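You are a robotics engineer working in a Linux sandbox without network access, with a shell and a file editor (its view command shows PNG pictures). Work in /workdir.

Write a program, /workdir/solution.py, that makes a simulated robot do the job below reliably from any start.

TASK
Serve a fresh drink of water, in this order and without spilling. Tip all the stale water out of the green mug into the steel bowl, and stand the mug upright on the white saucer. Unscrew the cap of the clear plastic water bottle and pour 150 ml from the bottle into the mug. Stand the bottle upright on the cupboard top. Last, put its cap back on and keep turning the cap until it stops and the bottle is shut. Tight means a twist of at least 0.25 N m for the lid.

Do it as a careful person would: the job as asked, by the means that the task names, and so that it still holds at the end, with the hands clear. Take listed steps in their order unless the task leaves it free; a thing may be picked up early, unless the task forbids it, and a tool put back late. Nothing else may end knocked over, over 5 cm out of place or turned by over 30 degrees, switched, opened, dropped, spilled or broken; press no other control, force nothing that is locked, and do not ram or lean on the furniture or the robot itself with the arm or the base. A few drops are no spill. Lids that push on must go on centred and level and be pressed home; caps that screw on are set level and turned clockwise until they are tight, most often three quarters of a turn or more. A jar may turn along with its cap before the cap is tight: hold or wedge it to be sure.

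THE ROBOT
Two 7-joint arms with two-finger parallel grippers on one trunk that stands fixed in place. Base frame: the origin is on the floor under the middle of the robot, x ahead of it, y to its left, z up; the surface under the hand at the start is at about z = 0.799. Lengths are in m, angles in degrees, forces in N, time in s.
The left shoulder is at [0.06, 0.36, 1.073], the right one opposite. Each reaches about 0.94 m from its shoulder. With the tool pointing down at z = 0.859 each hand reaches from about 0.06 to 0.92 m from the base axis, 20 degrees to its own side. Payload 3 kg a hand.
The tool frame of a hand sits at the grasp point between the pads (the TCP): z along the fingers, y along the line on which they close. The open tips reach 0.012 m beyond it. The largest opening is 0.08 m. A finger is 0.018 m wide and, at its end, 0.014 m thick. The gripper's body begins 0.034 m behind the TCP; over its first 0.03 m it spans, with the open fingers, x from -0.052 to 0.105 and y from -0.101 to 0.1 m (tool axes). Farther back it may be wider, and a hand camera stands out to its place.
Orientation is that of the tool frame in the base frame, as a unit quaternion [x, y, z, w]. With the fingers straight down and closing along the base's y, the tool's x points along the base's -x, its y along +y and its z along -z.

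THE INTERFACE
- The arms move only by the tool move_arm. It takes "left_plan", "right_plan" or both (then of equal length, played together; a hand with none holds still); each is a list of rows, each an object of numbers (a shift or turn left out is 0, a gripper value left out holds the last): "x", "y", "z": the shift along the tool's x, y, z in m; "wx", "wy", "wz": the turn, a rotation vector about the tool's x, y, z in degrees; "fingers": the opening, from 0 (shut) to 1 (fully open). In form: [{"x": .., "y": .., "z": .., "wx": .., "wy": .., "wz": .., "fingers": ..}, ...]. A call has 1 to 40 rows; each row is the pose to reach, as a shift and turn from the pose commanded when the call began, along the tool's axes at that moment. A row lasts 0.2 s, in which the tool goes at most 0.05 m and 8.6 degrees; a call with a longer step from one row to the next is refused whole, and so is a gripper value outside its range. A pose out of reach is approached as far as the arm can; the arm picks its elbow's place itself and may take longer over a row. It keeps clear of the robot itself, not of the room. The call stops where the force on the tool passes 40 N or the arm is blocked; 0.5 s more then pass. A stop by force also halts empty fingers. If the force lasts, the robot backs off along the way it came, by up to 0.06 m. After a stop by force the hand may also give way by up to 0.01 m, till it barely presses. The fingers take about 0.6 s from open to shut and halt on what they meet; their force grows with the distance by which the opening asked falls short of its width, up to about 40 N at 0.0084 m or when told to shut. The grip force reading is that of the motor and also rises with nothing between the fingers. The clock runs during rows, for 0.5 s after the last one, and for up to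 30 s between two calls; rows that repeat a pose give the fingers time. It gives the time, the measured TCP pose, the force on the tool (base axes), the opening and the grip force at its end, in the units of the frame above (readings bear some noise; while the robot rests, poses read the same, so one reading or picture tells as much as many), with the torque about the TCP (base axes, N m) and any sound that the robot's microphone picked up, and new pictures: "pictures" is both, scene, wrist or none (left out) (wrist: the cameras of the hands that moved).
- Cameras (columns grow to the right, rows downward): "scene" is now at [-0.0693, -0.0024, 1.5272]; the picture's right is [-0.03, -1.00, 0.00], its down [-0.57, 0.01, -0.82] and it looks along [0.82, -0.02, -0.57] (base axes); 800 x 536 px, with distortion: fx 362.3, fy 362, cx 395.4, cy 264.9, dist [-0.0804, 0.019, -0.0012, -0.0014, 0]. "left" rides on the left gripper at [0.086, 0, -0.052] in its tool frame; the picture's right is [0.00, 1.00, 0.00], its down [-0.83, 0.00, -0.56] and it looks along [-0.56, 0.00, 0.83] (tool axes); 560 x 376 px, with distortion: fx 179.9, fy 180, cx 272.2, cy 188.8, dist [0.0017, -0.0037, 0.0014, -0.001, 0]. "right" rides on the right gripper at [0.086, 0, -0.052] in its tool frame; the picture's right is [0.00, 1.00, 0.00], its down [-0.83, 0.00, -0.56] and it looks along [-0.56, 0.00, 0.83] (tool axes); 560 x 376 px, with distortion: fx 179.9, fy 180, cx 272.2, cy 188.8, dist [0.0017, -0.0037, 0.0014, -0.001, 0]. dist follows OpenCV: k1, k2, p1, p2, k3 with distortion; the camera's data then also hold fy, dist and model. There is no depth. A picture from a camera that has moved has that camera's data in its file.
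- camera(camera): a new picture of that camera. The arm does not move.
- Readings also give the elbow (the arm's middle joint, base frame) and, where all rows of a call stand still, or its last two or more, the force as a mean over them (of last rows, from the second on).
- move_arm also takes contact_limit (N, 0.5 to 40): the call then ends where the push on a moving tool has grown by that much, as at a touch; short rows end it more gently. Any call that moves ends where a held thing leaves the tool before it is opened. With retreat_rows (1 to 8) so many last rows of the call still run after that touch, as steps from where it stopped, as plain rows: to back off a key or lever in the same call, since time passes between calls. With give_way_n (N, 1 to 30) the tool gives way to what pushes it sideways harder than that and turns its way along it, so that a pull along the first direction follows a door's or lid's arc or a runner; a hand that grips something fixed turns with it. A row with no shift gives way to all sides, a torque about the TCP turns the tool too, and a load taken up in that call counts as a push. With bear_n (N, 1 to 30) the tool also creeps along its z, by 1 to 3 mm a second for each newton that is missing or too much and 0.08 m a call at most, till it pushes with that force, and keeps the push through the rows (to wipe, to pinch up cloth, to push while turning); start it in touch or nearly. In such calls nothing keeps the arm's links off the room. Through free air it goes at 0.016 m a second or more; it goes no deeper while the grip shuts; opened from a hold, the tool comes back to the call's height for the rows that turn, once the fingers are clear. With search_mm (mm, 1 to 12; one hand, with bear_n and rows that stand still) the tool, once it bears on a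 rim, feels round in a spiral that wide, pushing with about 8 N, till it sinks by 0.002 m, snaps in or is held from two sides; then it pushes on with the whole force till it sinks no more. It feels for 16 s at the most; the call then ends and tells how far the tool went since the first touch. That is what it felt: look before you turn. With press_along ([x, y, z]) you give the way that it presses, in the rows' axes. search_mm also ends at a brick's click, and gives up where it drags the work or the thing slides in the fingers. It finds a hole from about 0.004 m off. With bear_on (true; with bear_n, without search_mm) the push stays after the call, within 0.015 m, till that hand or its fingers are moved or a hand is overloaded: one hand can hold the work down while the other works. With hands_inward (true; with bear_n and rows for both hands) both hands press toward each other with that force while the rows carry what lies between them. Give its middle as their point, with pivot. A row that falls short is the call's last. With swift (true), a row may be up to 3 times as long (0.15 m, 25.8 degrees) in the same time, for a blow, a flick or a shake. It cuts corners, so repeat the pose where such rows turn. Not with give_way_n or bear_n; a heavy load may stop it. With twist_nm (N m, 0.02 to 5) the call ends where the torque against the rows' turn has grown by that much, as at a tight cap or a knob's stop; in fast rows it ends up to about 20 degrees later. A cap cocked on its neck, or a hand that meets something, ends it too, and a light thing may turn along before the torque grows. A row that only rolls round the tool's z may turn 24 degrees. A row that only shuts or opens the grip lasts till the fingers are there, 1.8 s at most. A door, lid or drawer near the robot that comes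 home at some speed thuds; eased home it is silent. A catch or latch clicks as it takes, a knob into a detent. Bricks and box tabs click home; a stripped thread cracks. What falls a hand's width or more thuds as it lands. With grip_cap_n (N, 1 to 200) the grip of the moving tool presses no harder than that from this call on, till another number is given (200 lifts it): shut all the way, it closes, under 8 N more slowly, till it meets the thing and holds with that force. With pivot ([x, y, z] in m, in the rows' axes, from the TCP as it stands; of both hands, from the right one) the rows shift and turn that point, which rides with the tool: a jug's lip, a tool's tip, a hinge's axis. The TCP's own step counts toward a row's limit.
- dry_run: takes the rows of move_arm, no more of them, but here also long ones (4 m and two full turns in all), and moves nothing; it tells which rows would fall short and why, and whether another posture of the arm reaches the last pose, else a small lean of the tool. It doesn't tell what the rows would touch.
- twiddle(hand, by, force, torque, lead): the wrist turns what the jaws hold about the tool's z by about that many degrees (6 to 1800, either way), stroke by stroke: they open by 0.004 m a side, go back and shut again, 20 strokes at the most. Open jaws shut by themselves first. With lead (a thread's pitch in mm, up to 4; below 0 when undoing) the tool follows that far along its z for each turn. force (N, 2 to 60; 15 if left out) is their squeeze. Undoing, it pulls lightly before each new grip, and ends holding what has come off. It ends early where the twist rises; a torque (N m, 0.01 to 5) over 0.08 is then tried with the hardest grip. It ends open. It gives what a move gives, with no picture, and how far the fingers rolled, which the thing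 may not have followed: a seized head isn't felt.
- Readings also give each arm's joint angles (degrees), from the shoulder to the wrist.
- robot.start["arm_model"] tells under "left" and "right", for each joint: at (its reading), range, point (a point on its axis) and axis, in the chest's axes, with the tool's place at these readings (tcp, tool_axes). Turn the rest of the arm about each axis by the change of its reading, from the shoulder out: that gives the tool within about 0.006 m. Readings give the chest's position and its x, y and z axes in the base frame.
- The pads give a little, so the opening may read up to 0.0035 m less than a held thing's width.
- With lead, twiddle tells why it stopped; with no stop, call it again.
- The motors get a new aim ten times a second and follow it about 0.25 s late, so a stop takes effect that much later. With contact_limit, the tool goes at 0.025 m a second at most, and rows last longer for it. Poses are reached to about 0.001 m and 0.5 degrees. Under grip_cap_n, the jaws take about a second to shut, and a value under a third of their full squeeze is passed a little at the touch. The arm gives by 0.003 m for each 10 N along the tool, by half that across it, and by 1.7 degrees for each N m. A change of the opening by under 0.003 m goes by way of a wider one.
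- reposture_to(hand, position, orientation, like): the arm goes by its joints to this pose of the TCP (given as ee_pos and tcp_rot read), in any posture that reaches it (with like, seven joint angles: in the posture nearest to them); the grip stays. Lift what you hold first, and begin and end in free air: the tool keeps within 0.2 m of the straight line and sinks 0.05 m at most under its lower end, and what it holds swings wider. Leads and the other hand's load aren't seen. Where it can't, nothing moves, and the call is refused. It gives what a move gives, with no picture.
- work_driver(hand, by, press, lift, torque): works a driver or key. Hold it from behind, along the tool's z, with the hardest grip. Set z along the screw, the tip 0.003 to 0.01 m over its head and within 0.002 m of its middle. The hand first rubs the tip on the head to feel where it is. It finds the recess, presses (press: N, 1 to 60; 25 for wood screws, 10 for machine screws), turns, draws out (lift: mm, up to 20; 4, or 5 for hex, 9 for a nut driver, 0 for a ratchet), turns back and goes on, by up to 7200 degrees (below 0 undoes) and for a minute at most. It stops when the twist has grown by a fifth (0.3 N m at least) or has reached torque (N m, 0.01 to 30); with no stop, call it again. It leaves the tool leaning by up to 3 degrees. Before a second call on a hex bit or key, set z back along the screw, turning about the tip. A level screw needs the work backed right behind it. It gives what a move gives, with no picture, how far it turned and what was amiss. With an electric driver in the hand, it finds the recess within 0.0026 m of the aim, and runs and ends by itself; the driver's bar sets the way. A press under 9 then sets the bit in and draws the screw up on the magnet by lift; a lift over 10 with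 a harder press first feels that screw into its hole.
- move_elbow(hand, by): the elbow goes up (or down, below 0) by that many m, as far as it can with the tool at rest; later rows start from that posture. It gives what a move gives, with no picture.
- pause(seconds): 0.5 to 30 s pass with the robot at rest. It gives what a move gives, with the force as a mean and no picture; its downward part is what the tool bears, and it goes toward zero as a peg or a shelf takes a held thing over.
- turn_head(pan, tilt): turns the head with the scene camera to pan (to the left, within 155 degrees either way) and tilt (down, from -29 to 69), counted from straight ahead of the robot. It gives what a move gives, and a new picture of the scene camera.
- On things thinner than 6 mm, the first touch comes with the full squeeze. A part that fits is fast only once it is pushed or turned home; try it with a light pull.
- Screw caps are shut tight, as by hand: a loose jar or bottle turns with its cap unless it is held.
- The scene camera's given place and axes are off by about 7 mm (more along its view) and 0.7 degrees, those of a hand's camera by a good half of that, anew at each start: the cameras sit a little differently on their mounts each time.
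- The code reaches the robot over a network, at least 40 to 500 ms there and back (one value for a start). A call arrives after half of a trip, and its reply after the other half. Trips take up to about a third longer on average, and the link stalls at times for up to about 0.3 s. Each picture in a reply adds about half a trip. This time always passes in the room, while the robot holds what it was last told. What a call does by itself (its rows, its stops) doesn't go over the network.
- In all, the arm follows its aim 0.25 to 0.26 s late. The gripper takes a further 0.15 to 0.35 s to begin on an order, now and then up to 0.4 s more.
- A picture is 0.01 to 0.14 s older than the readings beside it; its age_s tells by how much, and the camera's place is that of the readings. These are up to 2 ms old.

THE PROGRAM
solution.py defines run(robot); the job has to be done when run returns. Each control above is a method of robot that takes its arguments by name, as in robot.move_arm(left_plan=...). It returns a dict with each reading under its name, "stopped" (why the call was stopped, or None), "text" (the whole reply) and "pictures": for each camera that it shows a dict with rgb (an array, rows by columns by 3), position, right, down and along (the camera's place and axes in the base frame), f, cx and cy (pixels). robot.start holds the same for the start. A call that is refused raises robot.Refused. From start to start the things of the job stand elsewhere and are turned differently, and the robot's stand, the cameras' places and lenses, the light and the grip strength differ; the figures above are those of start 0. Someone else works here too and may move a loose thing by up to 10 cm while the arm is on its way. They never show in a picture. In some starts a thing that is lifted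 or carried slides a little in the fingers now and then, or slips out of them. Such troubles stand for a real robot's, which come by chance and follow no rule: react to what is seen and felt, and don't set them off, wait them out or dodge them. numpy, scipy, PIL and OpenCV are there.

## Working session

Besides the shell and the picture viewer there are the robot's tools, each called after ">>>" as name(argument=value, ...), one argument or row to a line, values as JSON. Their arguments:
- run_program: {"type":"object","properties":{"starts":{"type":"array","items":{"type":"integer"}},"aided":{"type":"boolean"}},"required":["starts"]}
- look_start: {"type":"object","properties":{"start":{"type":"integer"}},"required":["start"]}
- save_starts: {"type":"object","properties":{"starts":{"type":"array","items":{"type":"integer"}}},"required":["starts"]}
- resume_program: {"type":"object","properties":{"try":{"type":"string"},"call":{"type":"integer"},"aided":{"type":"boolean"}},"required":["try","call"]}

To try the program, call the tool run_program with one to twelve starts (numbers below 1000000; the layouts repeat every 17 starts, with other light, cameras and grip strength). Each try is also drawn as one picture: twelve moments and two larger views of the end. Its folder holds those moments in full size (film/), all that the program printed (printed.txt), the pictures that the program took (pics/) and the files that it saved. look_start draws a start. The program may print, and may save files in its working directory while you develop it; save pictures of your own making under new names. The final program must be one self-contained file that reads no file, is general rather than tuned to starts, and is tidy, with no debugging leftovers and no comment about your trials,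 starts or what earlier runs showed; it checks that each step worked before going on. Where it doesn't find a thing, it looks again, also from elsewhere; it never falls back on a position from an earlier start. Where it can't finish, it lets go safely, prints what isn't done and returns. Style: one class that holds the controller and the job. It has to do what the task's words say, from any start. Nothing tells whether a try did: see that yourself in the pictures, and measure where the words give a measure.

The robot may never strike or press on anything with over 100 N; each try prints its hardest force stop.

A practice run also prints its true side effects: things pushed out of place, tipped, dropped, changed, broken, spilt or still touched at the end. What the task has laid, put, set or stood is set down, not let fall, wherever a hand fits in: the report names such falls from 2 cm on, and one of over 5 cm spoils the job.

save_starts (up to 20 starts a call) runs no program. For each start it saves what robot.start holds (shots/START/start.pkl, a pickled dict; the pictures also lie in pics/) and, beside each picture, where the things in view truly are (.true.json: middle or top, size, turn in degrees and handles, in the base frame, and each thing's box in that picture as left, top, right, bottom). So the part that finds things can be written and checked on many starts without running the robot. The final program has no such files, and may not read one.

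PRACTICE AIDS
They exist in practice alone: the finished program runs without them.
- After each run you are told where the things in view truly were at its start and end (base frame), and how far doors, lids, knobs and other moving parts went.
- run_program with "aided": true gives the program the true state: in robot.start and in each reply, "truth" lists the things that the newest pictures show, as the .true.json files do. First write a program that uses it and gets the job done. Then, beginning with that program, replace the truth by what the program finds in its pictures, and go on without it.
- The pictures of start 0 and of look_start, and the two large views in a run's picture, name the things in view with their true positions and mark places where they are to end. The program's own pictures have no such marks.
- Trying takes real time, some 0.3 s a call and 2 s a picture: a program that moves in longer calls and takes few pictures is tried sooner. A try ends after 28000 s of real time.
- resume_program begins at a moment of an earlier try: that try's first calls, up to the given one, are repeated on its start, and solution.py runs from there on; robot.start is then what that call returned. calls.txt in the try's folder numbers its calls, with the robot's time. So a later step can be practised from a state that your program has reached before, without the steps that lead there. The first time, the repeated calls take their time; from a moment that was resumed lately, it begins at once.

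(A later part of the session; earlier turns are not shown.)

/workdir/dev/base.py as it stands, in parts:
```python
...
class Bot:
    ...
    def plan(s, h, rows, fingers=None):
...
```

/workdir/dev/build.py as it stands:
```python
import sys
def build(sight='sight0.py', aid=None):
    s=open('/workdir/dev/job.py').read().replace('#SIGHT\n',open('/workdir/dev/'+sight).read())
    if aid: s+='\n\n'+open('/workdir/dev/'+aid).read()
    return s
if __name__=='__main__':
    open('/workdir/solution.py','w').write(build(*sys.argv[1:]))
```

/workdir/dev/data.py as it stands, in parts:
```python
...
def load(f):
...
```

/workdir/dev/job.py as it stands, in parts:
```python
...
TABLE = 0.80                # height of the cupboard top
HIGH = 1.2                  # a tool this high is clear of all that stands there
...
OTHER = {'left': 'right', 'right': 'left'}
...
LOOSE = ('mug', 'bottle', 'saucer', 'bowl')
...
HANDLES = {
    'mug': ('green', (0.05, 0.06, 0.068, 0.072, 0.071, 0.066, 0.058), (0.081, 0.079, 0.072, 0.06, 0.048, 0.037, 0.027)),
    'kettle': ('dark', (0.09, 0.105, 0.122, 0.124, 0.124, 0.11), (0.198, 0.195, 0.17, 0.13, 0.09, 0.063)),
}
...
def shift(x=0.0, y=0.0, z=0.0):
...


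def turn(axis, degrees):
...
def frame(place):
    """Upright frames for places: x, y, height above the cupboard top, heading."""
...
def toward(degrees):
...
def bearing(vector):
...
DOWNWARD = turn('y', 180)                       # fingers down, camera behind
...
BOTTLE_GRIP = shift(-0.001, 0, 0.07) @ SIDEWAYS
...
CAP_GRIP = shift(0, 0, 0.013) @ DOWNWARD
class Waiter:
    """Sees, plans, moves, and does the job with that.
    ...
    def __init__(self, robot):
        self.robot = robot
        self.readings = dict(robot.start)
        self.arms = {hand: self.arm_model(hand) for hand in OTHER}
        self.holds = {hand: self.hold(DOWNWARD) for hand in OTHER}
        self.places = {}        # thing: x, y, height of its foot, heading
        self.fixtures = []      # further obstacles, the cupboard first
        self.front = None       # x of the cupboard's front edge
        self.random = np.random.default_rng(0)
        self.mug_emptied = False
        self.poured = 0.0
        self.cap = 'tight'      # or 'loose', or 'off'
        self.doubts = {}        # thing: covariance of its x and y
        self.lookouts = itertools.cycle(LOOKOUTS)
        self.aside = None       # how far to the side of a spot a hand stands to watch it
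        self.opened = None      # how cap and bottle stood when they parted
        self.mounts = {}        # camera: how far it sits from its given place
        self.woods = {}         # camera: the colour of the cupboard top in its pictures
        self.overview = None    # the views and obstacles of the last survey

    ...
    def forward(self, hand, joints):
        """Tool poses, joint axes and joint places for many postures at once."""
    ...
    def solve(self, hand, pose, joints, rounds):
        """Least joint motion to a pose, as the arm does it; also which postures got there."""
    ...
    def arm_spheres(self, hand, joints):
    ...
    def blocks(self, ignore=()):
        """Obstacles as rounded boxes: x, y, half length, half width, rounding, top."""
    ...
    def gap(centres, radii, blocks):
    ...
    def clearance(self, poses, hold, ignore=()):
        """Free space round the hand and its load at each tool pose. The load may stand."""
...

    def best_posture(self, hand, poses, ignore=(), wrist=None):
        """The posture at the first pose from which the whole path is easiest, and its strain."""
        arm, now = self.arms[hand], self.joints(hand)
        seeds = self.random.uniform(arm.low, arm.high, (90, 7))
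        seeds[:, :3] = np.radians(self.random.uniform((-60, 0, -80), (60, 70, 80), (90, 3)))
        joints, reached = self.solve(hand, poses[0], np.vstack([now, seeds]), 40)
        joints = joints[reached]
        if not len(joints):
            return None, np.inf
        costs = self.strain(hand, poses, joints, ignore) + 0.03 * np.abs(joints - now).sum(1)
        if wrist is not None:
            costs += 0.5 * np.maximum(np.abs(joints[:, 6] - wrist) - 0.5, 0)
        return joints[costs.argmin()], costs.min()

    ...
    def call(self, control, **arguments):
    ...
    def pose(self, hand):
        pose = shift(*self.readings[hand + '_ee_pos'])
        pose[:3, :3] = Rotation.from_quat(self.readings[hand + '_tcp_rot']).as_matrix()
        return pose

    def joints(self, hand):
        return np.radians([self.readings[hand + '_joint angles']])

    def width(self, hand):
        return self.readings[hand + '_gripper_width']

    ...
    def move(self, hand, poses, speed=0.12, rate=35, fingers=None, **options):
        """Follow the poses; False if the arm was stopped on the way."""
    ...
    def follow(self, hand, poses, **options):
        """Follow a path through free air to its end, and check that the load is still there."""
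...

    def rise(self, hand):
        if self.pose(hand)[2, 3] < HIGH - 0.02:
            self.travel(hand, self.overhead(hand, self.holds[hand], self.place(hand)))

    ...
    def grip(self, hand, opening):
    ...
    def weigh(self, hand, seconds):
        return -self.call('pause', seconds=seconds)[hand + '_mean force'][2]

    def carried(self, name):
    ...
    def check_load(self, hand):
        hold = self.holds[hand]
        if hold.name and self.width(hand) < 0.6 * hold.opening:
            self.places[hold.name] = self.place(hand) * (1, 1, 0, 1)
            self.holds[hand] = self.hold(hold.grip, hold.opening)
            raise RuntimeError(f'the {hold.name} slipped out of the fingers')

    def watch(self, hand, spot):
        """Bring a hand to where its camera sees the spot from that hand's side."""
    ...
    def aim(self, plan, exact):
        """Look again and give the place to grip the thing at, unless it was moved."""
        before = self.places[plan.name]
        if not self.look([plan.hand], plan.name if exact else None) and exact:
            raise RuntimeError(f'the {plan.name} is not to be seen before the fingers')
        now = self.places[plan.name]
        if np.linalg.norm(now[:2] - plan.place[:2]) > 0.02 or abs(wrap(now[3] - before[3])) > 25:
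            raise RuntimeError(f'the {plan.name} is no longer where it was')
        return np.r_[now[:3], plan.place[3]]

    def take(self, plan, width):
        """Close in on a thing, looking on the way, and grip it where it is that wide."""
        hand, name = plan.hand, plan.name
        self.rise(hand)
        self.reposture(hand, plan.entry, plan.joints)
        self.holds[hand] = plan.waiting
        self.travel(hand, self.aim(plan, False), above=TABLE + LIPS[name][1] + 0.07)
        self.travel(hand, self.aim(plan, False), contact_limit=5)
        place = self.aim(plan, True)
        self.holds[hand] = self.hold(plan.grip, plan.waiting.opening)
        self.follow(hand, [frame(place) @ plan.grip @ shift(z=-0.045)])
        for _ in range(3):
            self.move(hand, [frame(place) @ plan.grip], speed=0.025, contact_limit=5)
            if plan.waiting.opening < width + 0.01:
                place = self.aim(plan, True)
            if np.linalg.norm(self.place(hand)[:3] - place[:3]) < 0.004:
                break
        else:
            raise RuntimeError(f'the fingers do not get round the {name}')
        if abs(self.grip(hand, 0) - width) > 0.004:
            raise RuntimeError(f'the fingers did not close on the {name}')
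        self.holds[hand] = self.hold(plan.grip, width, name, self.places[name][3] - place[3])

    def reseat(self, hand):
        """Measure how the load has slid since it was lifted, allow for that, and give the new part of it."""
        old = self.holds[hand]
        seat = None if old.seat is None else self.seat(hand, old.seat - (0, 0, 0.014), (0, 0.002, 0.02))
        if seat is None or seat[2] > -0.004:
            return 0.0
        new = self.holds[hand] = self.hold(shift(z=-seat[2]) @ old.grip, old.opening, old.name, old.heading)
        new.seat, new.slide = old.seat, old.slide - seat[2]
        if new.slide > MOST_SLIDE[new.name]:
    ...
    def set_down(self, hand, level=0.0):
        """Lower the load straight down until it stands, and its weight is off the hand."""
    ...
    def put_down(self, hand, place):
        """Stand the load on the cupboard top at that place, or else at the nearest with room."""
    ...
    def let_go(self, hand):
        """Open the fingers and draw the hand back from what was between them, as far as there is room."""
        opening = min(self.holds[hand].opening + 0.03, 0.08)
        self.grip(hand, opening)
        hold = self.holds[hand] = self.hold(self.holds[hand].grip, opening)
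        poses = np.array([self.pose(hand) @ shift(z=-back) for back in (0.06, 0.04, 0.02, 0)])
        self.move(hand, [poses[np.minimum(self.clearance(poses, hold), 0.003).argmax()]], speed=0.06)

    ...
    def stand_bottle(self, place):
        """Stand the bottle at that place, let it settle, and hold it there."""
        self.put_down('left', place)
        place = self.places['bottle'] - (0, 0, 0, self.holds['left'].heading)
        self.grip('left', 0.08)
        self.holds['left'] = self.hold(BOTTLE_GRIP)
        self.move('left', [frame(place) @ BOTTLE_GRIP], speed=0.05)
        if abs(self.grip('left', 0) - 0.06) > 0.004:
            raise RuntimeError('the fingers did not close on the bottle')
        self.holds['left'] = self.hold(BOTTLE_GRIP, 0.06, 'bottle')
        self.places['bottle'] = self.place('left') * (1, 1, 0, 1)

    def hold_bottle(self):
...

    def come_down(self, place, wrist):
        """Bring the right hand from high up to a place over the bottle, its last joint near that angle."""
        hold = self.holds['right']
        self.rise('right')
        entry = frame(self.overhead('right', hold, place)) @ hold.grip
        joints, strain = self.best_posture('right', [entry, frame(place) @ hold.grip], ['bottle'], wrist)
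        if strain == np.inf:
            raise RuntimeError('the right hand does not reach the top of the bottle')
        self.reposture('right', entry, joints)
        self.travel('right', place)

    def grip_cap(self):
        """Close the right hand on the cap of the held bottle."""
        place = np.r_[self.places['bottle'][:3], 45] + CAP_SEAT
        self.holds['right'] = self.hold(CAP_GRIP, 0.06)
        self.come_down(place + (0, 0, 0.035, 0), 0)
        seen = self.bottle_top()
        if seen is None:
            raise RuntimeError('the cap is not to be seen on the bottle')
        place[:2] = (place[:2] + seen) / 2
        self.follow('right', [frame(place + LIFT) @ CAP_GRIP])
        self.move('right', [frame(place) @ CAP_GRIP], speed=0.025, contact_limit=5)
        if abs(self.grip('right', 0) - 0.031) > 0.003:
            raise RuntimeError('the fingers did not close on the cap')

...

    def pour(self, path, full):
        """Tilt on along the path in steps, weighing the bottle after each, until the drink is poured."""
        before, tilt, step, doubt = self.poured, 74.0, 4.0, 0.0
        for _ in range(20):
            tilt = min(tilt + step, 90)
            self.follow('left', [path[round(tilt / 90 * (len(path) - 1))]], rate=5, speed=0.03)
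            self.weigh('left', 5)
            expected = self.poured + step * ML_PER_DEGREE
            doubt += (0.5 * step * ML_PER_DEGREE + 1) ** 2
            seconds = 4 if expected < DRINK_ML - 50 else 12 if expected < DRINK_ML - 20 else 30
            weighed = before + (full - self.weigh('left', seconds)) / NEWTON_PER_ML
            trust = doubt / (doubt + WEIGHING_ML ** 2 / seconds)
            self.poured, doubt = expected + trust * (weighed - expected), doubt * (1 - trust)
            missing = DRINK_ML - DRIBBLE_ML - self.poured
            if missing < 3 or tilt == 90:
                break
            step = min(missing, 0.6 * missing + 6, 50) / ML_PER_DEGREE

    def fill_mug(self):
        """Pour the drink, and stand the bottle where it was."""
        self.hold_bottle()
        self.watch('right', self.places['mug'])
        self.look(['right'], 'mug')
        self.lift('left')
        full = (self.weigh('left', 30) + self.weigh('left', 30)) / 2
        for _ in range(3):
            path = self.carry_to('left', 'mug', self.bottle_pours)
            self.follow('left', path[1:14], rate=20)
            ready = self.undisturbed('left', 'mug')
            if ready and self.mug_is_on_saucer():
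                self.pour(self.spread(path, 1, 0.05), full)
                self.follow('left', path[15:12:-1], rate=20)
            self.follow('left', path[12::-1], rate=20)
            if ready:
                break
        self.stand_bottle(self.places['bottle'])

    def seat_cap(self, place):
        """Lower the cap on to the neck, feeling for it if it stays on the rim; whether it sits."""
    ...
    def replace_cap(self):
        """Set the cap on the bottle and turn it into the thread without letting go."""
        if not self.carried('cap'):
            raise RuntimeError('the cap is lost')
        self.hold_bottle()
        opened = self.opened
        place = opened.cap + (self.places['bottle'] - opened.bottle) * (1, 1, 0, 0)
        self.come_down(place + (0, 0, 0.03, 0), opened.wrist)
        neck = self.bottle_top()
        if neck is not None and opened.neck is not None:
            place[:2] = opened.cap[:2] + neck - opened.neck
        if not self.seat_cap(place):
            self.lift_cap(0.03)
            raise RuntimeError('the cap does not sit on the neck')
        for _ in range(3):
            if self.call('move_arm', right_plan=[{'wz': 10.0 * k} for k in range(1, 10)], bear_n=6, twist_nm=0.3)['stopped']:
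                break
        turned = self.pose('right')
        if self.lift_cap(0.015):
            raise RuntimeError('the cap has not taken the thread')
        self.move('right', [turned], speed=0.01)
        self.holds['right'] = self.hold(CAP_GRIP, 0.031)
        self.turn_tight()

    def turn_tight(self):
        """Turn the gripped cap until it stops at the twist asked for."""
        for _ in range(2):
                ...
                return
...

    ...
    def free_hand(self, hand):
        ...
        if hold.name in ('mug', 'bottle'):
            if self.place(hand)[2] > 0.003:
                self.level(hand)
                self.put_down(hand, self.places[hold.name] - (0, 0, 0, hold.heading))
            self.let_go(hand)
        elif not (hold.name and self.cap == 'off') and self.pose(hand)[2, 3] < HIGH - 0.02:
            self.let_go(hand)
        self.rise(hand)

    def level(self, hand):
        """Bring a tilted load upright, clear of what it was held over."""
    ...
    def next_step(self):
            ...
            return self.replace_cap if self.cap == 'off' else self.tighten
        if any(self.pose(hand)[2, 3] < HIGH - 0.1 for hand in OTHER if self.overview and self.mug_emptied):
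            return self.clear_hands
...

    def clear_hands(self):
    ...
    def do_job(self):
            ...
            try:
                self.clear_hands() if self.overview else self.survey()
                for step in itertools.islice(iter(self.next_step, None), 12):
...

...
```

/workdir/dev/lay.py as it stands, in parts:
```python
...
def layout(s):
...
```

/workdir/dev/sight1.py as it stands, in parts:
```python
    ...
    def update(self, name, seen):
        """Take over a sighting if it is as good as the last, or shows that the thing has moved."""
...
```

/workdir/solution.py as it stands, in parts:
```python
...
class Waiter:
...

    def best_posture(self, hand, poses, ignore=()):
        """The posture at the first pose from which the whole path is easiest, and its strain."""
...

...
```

```bash
cd /workdir/dev; python3 - <<'EOF'
s=open('job.py').read()
def rep(a,b):
    global s
    assert a in s,a
    s=s.replace(a,b)
rep("self.fixtures = []      # further obstacles, the cupboard first","self.fixtures = [(0.8, 0, 0.3, 0.8, 0, TABLE + 0.27)]       # further obstacles, the cupboard first")
rep("def best_posture(self, hand, poses, ignore=(), wrist=None):","def best_posture(self, hand, poses, ignore=()):")
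rep('''        if wrist is not None:
            costs += 0.5 * np.maximum(np.abs(joints[:, 6] - wrist) - 0.5, 0)
''','')
rep("if not self.look([plan.hand], plan.name if exact else None) and exact:","if not self.look([plan.hand], plan.name) and exact:")
rep("LIPS[name][1] + 0.07)","LIPS[name][1] + 0.08)")
rep('''        if abs(self.grip(hand, 0) - width) > 0.004:
            raise RuntimeError(f'the fingers did not close on the {name}')
        self.holds[hand] = self.hold(plan.grip, width, name, self.places[name][3] - place[3])
''','''        self.close(hand, name, width)

    def close(self, hand, name, width):
        """Shut the fingers on the standing thing between them."""
        if abs(self.grip(hand, 0) - width) > 0.004:
            raise RuntimeError(f'the fingers did not close on the {name}')
        place = self.place(hand)
        heading = self.places[name][3] if name in HANDLES else place[3]
        self.holds[hand] = self.hold(self.holds[hand].grip, width, name, heading - place[3])
        self.places[name] = np.r_[place[:2], self.places[name][2], heading]
''')
rep('''        place = self.places['bottle'] - (0, 0, 0, self.holds['left'].heading)
        self.grip('left', 0.08)
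        self.holds['left'] = self.hold(BOTTLE_GRIP)
        self.move('left', [frame(place) @ BOTTLE_GRIP], speed=0.05)
        if abs(self.grip('left', 0) - 0.06) > 0.004:
            raise RuntimeError('the fingers did not close on the bottle')
        self.holds['left'] = self.hold(BOTTLE_GRIP, 0.06, 'bottle')
        self.places['bottle'] = self.place('left') * (1, 1, 0, 1)
''','''        self.grip('left', 0.08)
        self.holds['left'] = self.hold(BOTTLE_GRIP)
        self.move('left', [frame(self.places['bottle']) @ BOTTLE_GRIP], speed=0.05)
        self.close('left', 'bottle', 0.06)
''')
rep('''        self.holds['left'] = self.hold(BOTTLE_GRIP, 0.06, 'bottle')
        self.places['bottle'] = self.place('left') * (1, 1, 0, 1)
        if np''','''        if np''')
rep("self.holds[hand] = self.hold(hold.grip, hold.opening)\n","self.holds[hand] = self.hold(hold.grip, min(hold.opening + 0.03, 0.08))\n")
rep('''        opening = min(self.holds[hand].opening + 0.03, 0.08)
        self.grip(hand, opening)
        hold = self.holds[hand] = self.hold(self.holds[hand].grip, opening)
''','''        hold = self.holds[hand]
        hold = self.holds[hand] = self.hold(hold.grip, min(hold.opening + 0.03 * bool(hold.name), 0.08))
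        self.grip(hand, hold.opening)
''')
rep('''    def come_down(self, place, wrist):
        """Bring the right hand from high up to a place over the bottle, its last joint near that angle."""''','''    def come_down(self, place, turning=0):
        """Bring the right hand to a place over the bottle, in a posture that lets it turn that far."""''')
rep('''        joints, strain = self.best_posture('right', [entry, frame(place) @ hold.grip], ['bottle'], wrist)
''','''        poses = [frame(place - (0, 0, 0.03, angle)) @ hold.grip for angle in range(0, turning + 1, 90)]
        joints, strain = self.best_posture('right', [entry, *poses], ['bottle'])
''')
rep("self.come_down(place + (0, 0, 0.035, 0), 0)","self.come_down(place + (0, 0, 0.035, 0))")
a=s.index("        for _ in range(3):\n            self.call('twiddle', hand='right', by=-720"); b=s.index("    def pour(self")
s=s[:a]+'''        for _ in range(3):
            reply = self.call('twiddle', hand='right', by=-720, force=40, lead=-3, torque=2)
            parting = self.place('right')
            if 'come off' in (reply['stopped'] or '') and self.lift_cap():
                self.opened = SimpleNamespace(cap=parting, bottle=self.places['bottle'], neck=self.bottle_top())
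                return
        raise RuntimeError('the cap does not come off')

    def lift_cap(self):
        """Pull the gripped cap up gently; whether it came free of the bottle."""
        pose = self.pose('right')
        if self.move('right', [shift(z=0.03) @ pose], speed=0.015, contact_limit=8):
            self.cap, self.holds['right'] = 'off', self.hold(CAP_GRIP, 0.031, 'cap')
            self.check_load('right')
            return True
        self.cap, self.holds['right'] = 'loose', self.hold(CAP_GRIP, 0.06)
        self.move('right', [pose], speed=0.01)
        return False

'''+s[b:]
rep("before, tilt, step, doubt = self.poured, 74.0, 4.0, 0.0","before, tilt, step, doubt = self.poured, 72.5, 2.5, 0.0")
rep('''                self.follow('left', path[15:12:-1], rate=20)
            self.follow('left', path[12::-1], rate=20)''','''            self.follow('left', path[13::-1], rate=20)''')
a=s.index("        self.come_down(place + (0, 0, 0.03, 0), opened.wrist)"); b=s.index("    def turn_tight(self")
s=s[:a]+'''        self.come_down(place + (0, 0, 0.03, 0), 270)
        neck = self.bottle_top()
        if neck is not None and opened.neck is not None:
            place[:2] = opened.cap[:2] + neck - opened.neck
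        if self.seat_cap(place):
            self.start_thread()
        if not self.lift_cap():
            self.turn_tight()

    def start_thread(self):
        """Turn the seated cap while pressing it down; turn it back if it jams early."""
        start = self.pose('right')
        for quarter in range(3):
            rows = [{'wz': 10.0 * k} for k in range(1, 10)]
            if self.call('move_arm', right_plan=rows, bear_n=6, twist_nm=0.3)['stopped']:
                if quarter == 0:
                    self.move('right', [start])
                return

'''+s[b:]
rep('''            if self.place(hand)[2] > 0.003:
                self.level(hand)
                self.put_down(hand, self.places[hold.name] - (0, 0, 0, hold.heading))
            self.let_go(hand)
        elif not (hold.name and self.cap == 'off') and self.pose(hand)[2, 3] < HIGH - 0.02:
            self.let_go(hand)
        self.rise(hand)
''','''            if self.place(hand)[2] > 0.01:
                self.level(hand)
                self.put_down(hand, self.places[hold.name] - (0, 0, 0, hold.heading))
            elif self.place(hand)[2] > 0.002:
                self.set_down(hand)
        if self.is_low(hand) and not (hold.name == 'cap' and self.lift_cap()):
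            self.let_go(hand)
        self.rise(hand)
''')
rep('''    def rise(self, hand):
        if self.pose(hand)[2, 3] < HIGH - 0.02:''','''    def is_low(self, hand):
        return self.pose(hand)[2, 3] < HIGH - 0.02

    def rise(self, hand):
        if self.is_low(hand):''')
rep("if any(self.pose(hand)[2, 3] < HIGH - 0.1 for hand in OTHER if self.overview and self.mug_emptied):","if any(map(self.is_low, OTHER)):")
rep("self.clear_hands() if self.overview else self.survey()","self.clear_hands()")
open('job.py','w').write(s)
EOF
cat > sight0.py <<'EOF'
    # stand-in for the fake robot
    def seen(self, n, sigma):
        F = self.robot; o = F.obj[n]
        self.places[n] = np.r_[o[:2, 3] + F.rng.normal(0, sigma, 2), o[2, 3] - TABLE, bearing(o[:3, 0]) + F.rng.normal(0, 2) if n == 'mug' else self.places.get(n, np.zeros(4))[3]]
    def look(self, cameras, wanted=None):
        for n in LOOSE:
            if self.carried(n): continue
            d = min(np.linalg.norm(self.pose(c)[:3, 3] - self.robot.obj[n][:3, 3]) for c in cameras)
            if n == wanted and d < 0.16 or np.linalg.norm(self.places[n][:2] - self.robot.obj[n][:2, 3]) > 0.012: self.seen(n, 0.005 * d)
        return True
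    def seat(self, hand, guess, reach):
        o = self.robot.obj[self.holds[hand].name]
        return (self.holds[hand].grip @ np.linalg.inv(self.pose(hand)) @ o)[:3, 3]
    def bottle_top(self):
        return self.robot.obj['bottle'][:2, 3].copy()
    def is_bare(self, spots, name):
        return np.ones(len(spots), bool)
    def survey(self):
        *lookout, self.aside = next(self.lookouts)
        for hand in OTHER: self.watch(hand, lookout)
        for n in LOOSE: self.seen(n, 0.002)
        x, y = self.robot.L['cup']; self.front = x - 0.21
        self.places['kettle'] = np.array([x + 0.04, y + 0.448, 0, -90])
        self.fixtures = [(x - 0.01, 0, 0.215, 0.8, 0, TABLE), (x + 0.727, 0, 0.5, 2, 0, 3), (0, 0, 0, 0, 0.15, 1.6),
                         (x - 0.08, y - 0.176, 0.068, 0.076, 0, 0.9), (x - 0.08, y - 0.176, 0, 0, 0.045, 0.925)]
        self.overview = True
EOF
cat > fake.py <<'EOF'
import sys,pickle,time,math,numpy as np
from build import build
from lay import layout
from scipy.spatial.transform import Rotation
G={}; exec(compile(build('sight0.py'),'job','exec'),G); globals().update({k:v for k,v in G.items() if not k.startswith('__')})
np.set_printoptions(precision=3,suppress=True,linewidth=200)
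RAD=dict(mug=.04,bottle=.033,bowl=.082,saucer=.076)
class Fake:
    class Refused(Exception): pass
    def __init__(s,k,mode,verbose=True):
        s.rng=np.random.default_rng(k); s.start=pickle.load(open(f'/workdir/shots/{k%17}/start.pkl','rb')); s.L=L=layout(k%17); s.v=verbose
        s.obj={n:frame((*L[n],0,L['yaw'] if n=='mug' else 0)) for n in LOOSE}
        s.q={h:np.radians([s.start[h+'_joint angles']]) for h in OTHER}; s.w={h:0.08 for h in OTHER}; s.held={h:None for h in OTHER}
        s.t=0; s.out=0; s.cap='tight'; s.minmargin=99; s.ev=[]; s.maxlift={}; s.mover=None; s.slides=0
        if 'r' in mode: s.shuffle()
        if 'm' in mode: s.mover=s.rng.choice(['mug','bottle','bottle','mug','saucer','bowl'])
        if 's' in mode: s.slides=2
    def fits(s,n,P):
        x,y=s.L['cup']; p=P[:2,3]
        def discs(n,P): return [(P[:2,3],RAD[n])]+([(P[:2,3]+.06*P[:2,0],.017)] if n=='mug' else [])
        if not(x-.21+RAD[n]*.75<p[0]<x+.21-RAD[n]*.75): return False
        oth=[d for m in LOOSE if m!=n for d in discs(m,s.obj[m])]+[(np.array([x+.04,y+.448]),.105),(np.array([x+.04,y+.338]),.025),(np.array([x+.13,y-.06]),.03)]
        return all(np.linalg.norm(a-b)>r+q+.02 for a,r in discs(n,P) for b,q in oth) and all(np.linalg.norm(np.maximum(abs(a-(x-.08,y-.17))-.07,0))>r+.008 for a,r in discs(n,P))
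    def shuffle(s):
        x,y=s.L['cup']; R=dict(mug=((.03,.2),(.1,.36)),bottle=((.025,.1),(.25,.52)),bowl=((.24,.36),(.07,.2)),saucer=((.06,.14),(-.02,.12)))
        for _ in range(3):
            for n in LOOSE:
                for _ in range(50):
                    P=frame((x-.21+s.rng.uniform(*R[n][0]),y+s.rng.uniform(*R[n][1]),0,s.rng.uniform(-180,180)))
                    if s.fits(n,P): s.obj[n]=P; break
    def pose(s,h): return s.W.forward(h,s.q[h])[0][0]
    def reply(s,stopped=None,**kw):
        r=dict(t=s.t,stopped=stopped,text='',pictures={},**kw)
        for h in OTHER:
            P=s.pose(h); r[h+'_ee_pos']=list(P[:3,3]); r[h+'_tcp_rot']=list(Rotation.from_matrix(P[:3,:3]).as_quat()); r[h+'_joint angles']=list(np.degrees(s.q[h][0])); r[h+'_gripper_width']=s.w[h]
            r[h+'_mean force']=[0,0,-(4.1-s.out*.00981)+s.rng.normal(0,.16/kw.get('T',1)**.5) if s.held[h] else 0]
        return r
    def pause(s,seconds): s.t+=seconds; return s.reply(T=seconds)
    def twiddle(s,hand,by,**kw):
        s.t+=20; P=s.pose(hand)
        if by<0:
            for _ in range(80):
                if s.q[hand][0,6]<np.radians(-190): break
                P=P@turn('z',-5); s.q[hand],ok=s.W.solve(hand,P,s.q[hand],20)
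            s.q[hand],ok=s.W.solve(hand,shift(z=0.008)@P,s.q[hand],20); s.cap='off'; return s.reply('it has come off')
        s.w[hand]=0.0475; s.cap='tight'; return s.reply('the twist at the wrist rose to the torque asked for')
    def reposture_to(s,hand,position,orientation,like):
        q0=s.q[hand]; s.q[hand]=np.radians([like]); s.t+=3.4
        Q=q0+np.linspace(0,1,20)[:,None]*(s.q[hand]-q0); T=s.W.forward(hand,Q)[0]
        g=min(s.W.clearance(T,s.W.hold(DOWNWARD)).min(),s.W.gap(*s.W.arm_spheres(hand,Q),s.W.blocks()).min())
        if s.v: print('   repo',hand,np.array(position),np.round(like),'gap %.3f'%g,'zmin %.3f'%T[:,2,3].min())
        if g<0.02: s.ev.append('repo gap %.3f'%g)
        return s.reply()
    def move_arm(s,left_plan=None,right_plan=None,contact_limit=None,**kw):
        h='left' if left_plan else 'right'; plan=left_plan or right_plan; P0=s.pose(h); s.t+=0.7; assert 1<=len(plan)<=40
        prev=P0
        for row in plan:
            D=shift(*(row.get(k,0) for k in 'xyz')); D[:3,:3]=Rotation.from_rotvec([row.get('w'+k,0) for k in 'xyz'],degrees=True).as_matrix(); P=P0@D
            d=np.linalg.inv(prev)@P; prev=P
            assert np.linalg.norm(d[:3,3])<=0.05 and (np.degrees(Rotation.from_matrix(d[:3,:3]).magnitude())<=8.6 or set(row)=={'wz'})
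            s.q[h],ok=s.W.solve(h,P,s.q[h],30); s.t+=0.2
            a=s.W.arms[h]; m=np.degrees(np.minimum(s.q[h]-a.low,a.high-s.q[h])); 
            if m.min()<s.minmargin: s.minmargin=m.min(); s.mj=(h,int(m.argmin())+1,round(s.t))
            if not ok[0]: s.ev.append('short %s t%.0f %s %s'%(h,s.t,P[:3,3],np.degrees(s.q[h][0]).round())); break
            if s.mover and np.linalg.norm(P[:3,3]-s.obj[s.mover][:3,3]-(0,0,.1))<0.22:
                for _ in range(30):
                    Q=shift(*s.rng.uniform(.04,.1)*toward(s.rng.uniform(0,360)))@s.obj[s.mover]
                    if s.fits(s.mover,Q): s.obj[s.mover]=Q; s.ev.append('moved %s %s'%(s.mover,Q[:2,3])); break
                s.mover=None
            if 'fingers' in row:
                f=row['fingers']*0.08
                if f>0.001:
                    s.w[h]=f
                    if s.held[h]:
                        o=s.obj[s.held[h][0]]; lvl=0.006*(np.linalg.norm(o[:2,3]-s.obj['saucer'][:2,3])<.03)
                        if o[2,3]-TABLE>lvl+0.004: s.ev.append('DROP')
                        s.obj[s.held[h][0]]=frame(np.r_[o[:2,3],lvl,bearing(o[:3,0])]); s.held[h]=None
                else:
                    s.w[h]=0
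                    for n in ('mug','bottle'):
                        o=s.obj[n]; r=P[:3,3]-o[:3,3]; rr=np.hypot(*r[:2])
                        if n=='bottle' and rr<0.01 and r[2]>0.2: s.w[h]=0.0305
                        elif rr<0.045 and r[2]<0.13: s.w[h]=0.06 if n=='bottle' else 0.078 if rr<0.015 else 0.006; s.held[h]=(n,np.linalg.inv(P)@o)
                    if s.v: print('   grip',h,s.w[h],P[:3,3],np.degrees(s.q[h][0]).round())
            if s.held[h]:
                n,rel=s.held[h]; o=s.obj[n]=P@rel; tilt=np.degrees(np.arccos(np.clip(o[2,2],-1,1)))
                if s.slides and tilt<1 and o[2,3]>TABLE+.024 and s.rng.random()<0.04:
                    s.slides-=1; z=s.rng.uniform(.005,.024); s.held[h]=(n,rel@shift(z=-z)); s.obj[n]=o@shift(z=-z); s.ev.append('slide %s %.0f'%(n,z*1000))
                if tilt<1: s.maxlift[n]=max(s.maxlift.get(n,0),round(float(o[2,3]-TABLE),2))
                if n=='bottle': s.out=max(s.out,(tilt-77.2)*19)
                lvl=TABLE+(0.006 if np.linalg.norm(o[:2,3]-s.obj['saucer'][:2,3])<0.03 else 0)
                if contact_limit and o[2,3]<lvl and P[2,3]<P0[2,3]:
                    s.q[h],ok=s.W.solve(h,shift(z=lvl-o[2,3])@P,s.q[h],30); s.obj[n]=s.pose(h)@rel; 
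                    if s.v: print('   down',n,s.obj[n][:3,3],'%.0f'%bearing(o[:3,0]),np.degrees(s.q[h][0]).round())
                    return s.reply('touch')
            if h=='right' and s.cap=='off' and contact_limit==4 and P[2,3]<1.023: return s.reply('touch')
            if h=='right' and s.cap=='loose' and contact_limit==8: return s.reply('touch')
        if 'twist_nm' in kw: s.cap='loose'
        return s.reply()
def go(k,mode):
    v='v' in mode; f=Fake(k,mode,v); W=Waiter(f); f.W=W; t=time.time()
    if v: print({n:(o[:2,3],round(bearing(o[:3,0]))) for n,o in f.obj.items()},f.L['cup'])
    G['print']=lambda *a: (v and print(*a),f.ev.append(' '.join(map(str,a))[8:]))
    W.do_job()
    ok=f.cap=='tight' and abs(f.out-147)<10 and np.linalg.norm(f.obj['mug'][:2,3]-f.obj['saucer'][:2,3])<.015 and not any(f.held.values())
    ev=[e for i,e in enumerate(f.ev) if e not in f.ev[:i]]
    print(k,'ok' if ok else 'FAIL','cpu %.0f sim %.0f ml %.0f margin %.0f'%(time.time()-t,f.t,f.out,f.minmargin),list(f.maxlift.values()),len(f.ev),ev[:5],flush=True)
    return f,W
if __name__=='__main__':
    for k in map(int,sys.argv[2:]): go(k,sys.argv[1])
EOF
cat > all.sh <<'EOF'
# all.sh mode from to
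export OMP_NUM_THREADS=1
(python3 fake.py $1 $(seq $2 2 $3) > /tmp/a.txt 2>&1 & python3 fake.py $1 $(seq $(($2+1)) 2 $3) > /tmp/b.txt 2>&1; wait; cat /tmp/a.txt /tmp/b.txt)
EOF
time bash all.sh q 0 16
```

```text
0 ok cpu 11 sim 426 ml 143 margin 8 [0.1, 0.05] 0 []
2 ok cpu 10 sim 465 ml 146 margin 12 [0.1, 0.05] 0 []
4 ok cpu 6 sim 372 ml 142 margin 8 [0.1, 0.05] 0 []
6 FAIL cpu 6 sim 169 ml 0 margin 0 [0.1, 0.02] 27 ['short right t130 [0.627 0.167 1.093] [  42.   64.   13.   13.  -12.  102. -206.]', ' the right arm fell short', 'short right t132 [0.617 0.168 1.114] [  43.   54.    0.   28.   -1.   97. -207.]', 'short right t133 [0.616 0.166 1.113] [  43.   56.   -0.   25.    0.   99. -207.]', 'short right t134 [0.615 0.165 1.118] [  44.   54.   -0.   29.    0.   98. -207.]']
8 ok cpu 10 sim 439 ml 145 margin 10 [0.1, 0.05] 0 []
10 ok cpu 6 sim 439 ml 142 margin 11 [0.1, 0.05] 0 []
12 ok cpu 13 sim 469 ml 147 margin 8 [0.1, 0.05] 0 []
14 ok cpu 8 sim 477 ml 150 margin 10 [0.1, 0.05] 0 []
16 ok cpu 8 sim 434 ml 148 margin 6 [0.1, 0.05] 0 []
1 ok cpu 7 sim 438 ml 149 margin 13 [0.1, 0.05] 0 []
3 ok cpu 7 sim 433 ml 152 margin 12 [0.1, 0.05] 0 []
5 ok cpu 8 sim 426 ml 146 margin 3 [0.1, 0.05] 0 []
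7 FAIL cpu 309 sim 347 ml 0 margin 7 [0.03] 11 [' the mug cannot be brought where it is needed', ' there is no room to grip the mug', ': the mug is not emptied; the mug is not on the saucer; the drink is not poured']
9 ok cpu 5 sim 429 ml 144 margin 8 [0.1, 0.05] 0 []
11 ok cpu 4 sim 405 ml 144 margin 9 [0.1, 0.05] 0 []
13 ok cpu 6 sim 386 ml 153 margin 5 [0.1, 0.05] 0 []
15 ok cpu 12 sim 480 ml 148 margin 2 [0.1, 0.05] 1 [' the mug still cannot be gripped from the side']
real	5m59.428s
user	6m57.409s
sys	0m20.299s
```

```bash
cd /workdir/dev; ls; wc -l job.py sight1.py fake.py sight0.py aid.py build.py; cat build.py; cat aid.py
```

```text
aid.py
all.sh
base.py
build.py
data.py
dbg.py
dry.py
e1.py
e2.py
e3.py
e4.py
ev.py
ev2.py
fake.py
geo.py
job.py
job_v1.py
k1.py
k2.py
lay.py
lg.sh
mont.py
pad.py
rp.py
see.py
sight0.py
sight1.py
slips.py
st1.py
t1.py
t2.py
t3.py
t4.py
t5.py
t6.py
t7.py
v
vis.py
 1102 job.py
  270 sight1.py
  110 fake.py
   26 sight0.py
   42 aid.py
    7 build.py
 1557 total
import sys
def build(sight='sight0.py', aid=None):
    s=open('/workdir/dev/job.py').read().replace('#SIGHT\n',open('/workdir/dev/'+sight).read())
    if aid: s+='\n\n'+open('/workdir/dev/'+aid).read()
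    return s
if __name__=='__main__':
    open('/workdir/solution.py','w').write(build(*sys.argv[1:]))
import pickle, time, sys, traceback
np.set_printoptions(precision=4, suppress=True, linewidth=200)


class Logged:
    def __init__(s, robot):
        s._r = robot; s._log = open('log.txt', 'w'); s._n = 0; s._t0 = time.time(); s.W = None; s._last = {}; s._tr = {}
    def __getattr__(s, n):
        f = getattr(s._r, n)
        if not callable(f) or n == 'Refused': return f
        def g(**kw):
            names = [fr.name for fr in traceback.extract_stack()[:-1] if fr.name not in ('call', 'move', 'run', 'do_job', 'snap', 'picture', 'follow')][-3:]
            r = f(**kw); s._n += 1; s._last.update(r); L = s._last
            h = kw.get('hand') or ('left' if 'left_plan' in kw else 'right' if 'right_plan' in kw else None)
            line = '%3d w%4.0f t%6.1f %-9s %-45s' % (s._n, time.time() - s._t0, L.get('t', 0), n[:9], '/'.join(names))
            if h: line += ' %s p%s q%s F%s w%.4f' % (h[0], L[h + '_ee_pos'], [round(v) for v in L[h + '_joint angles']], L[h + '_contact_force'], L[h + '_gripper_width'])
            if n == 'pause': line += ' %s L%s R%s' % (kw['seconds'], L.get('left_mean force'), L.get('right_mean force'))
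            if r.get('stopped'): line += ' STOP ' + r['stopped'][:110]
            for t in r['text'].split('\n'):
                if t.startswith(('heard', 'fingers rolled', 'strokes')) or 'went since' in t or 'short' in t or 'fell' in t: line += ' | ' + t[:130]
            T = r.get('truth') or []
            if isinstance(T, dict): T = T['things']
            for t in T:
                if t['name'] in ('mug', 'water bottle', 'lid', 'saucer', 'steel bowl'):
                    v = (t['centre'], t['yaw'], t['tilt'], {k: x for k, x in t.items() if k not in ('name', 'centre', 'yaw', 'tilt', 'size', 'box', 'handles', 'foot_top_z')})
                    if s._tr.get(t['name']) != v: line += '\n            %s %s' % (t['name'], v); s._tr[t['name']] = v
            s._log.write(line + '\n'); s._log.flush()
            for cam, p in r.get('pictures', {}).items():
                d = dict(p); d['png'] = cv2.imencode('.png', d.pop('rgb'))[1]; d['truth'] = T; d['cam'] = cam; d['where'] = names
                d['read'] = {k: v for k, v in L.items() if k not in ('pictures', 'text', 'truth')}
                d['places'] = {k: v.copy() for k, v in s.W.places.items()}; d['holds'] = {k: dict(vars(v)) for k, v in s.W.holds.items()}
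                pickle.dump(d, open('p%03d_%s.pkl' % (s._n, cam), 'wb'))
            return r
        return g


def run(robot):
    robot = Logged(robot)
    robot._last.update(robot.start)
    pickle.dump(robot.start, open('start.pkl', 'wb'))
    robot.W = Waiter(robot)
    robot.W.do_job()
```

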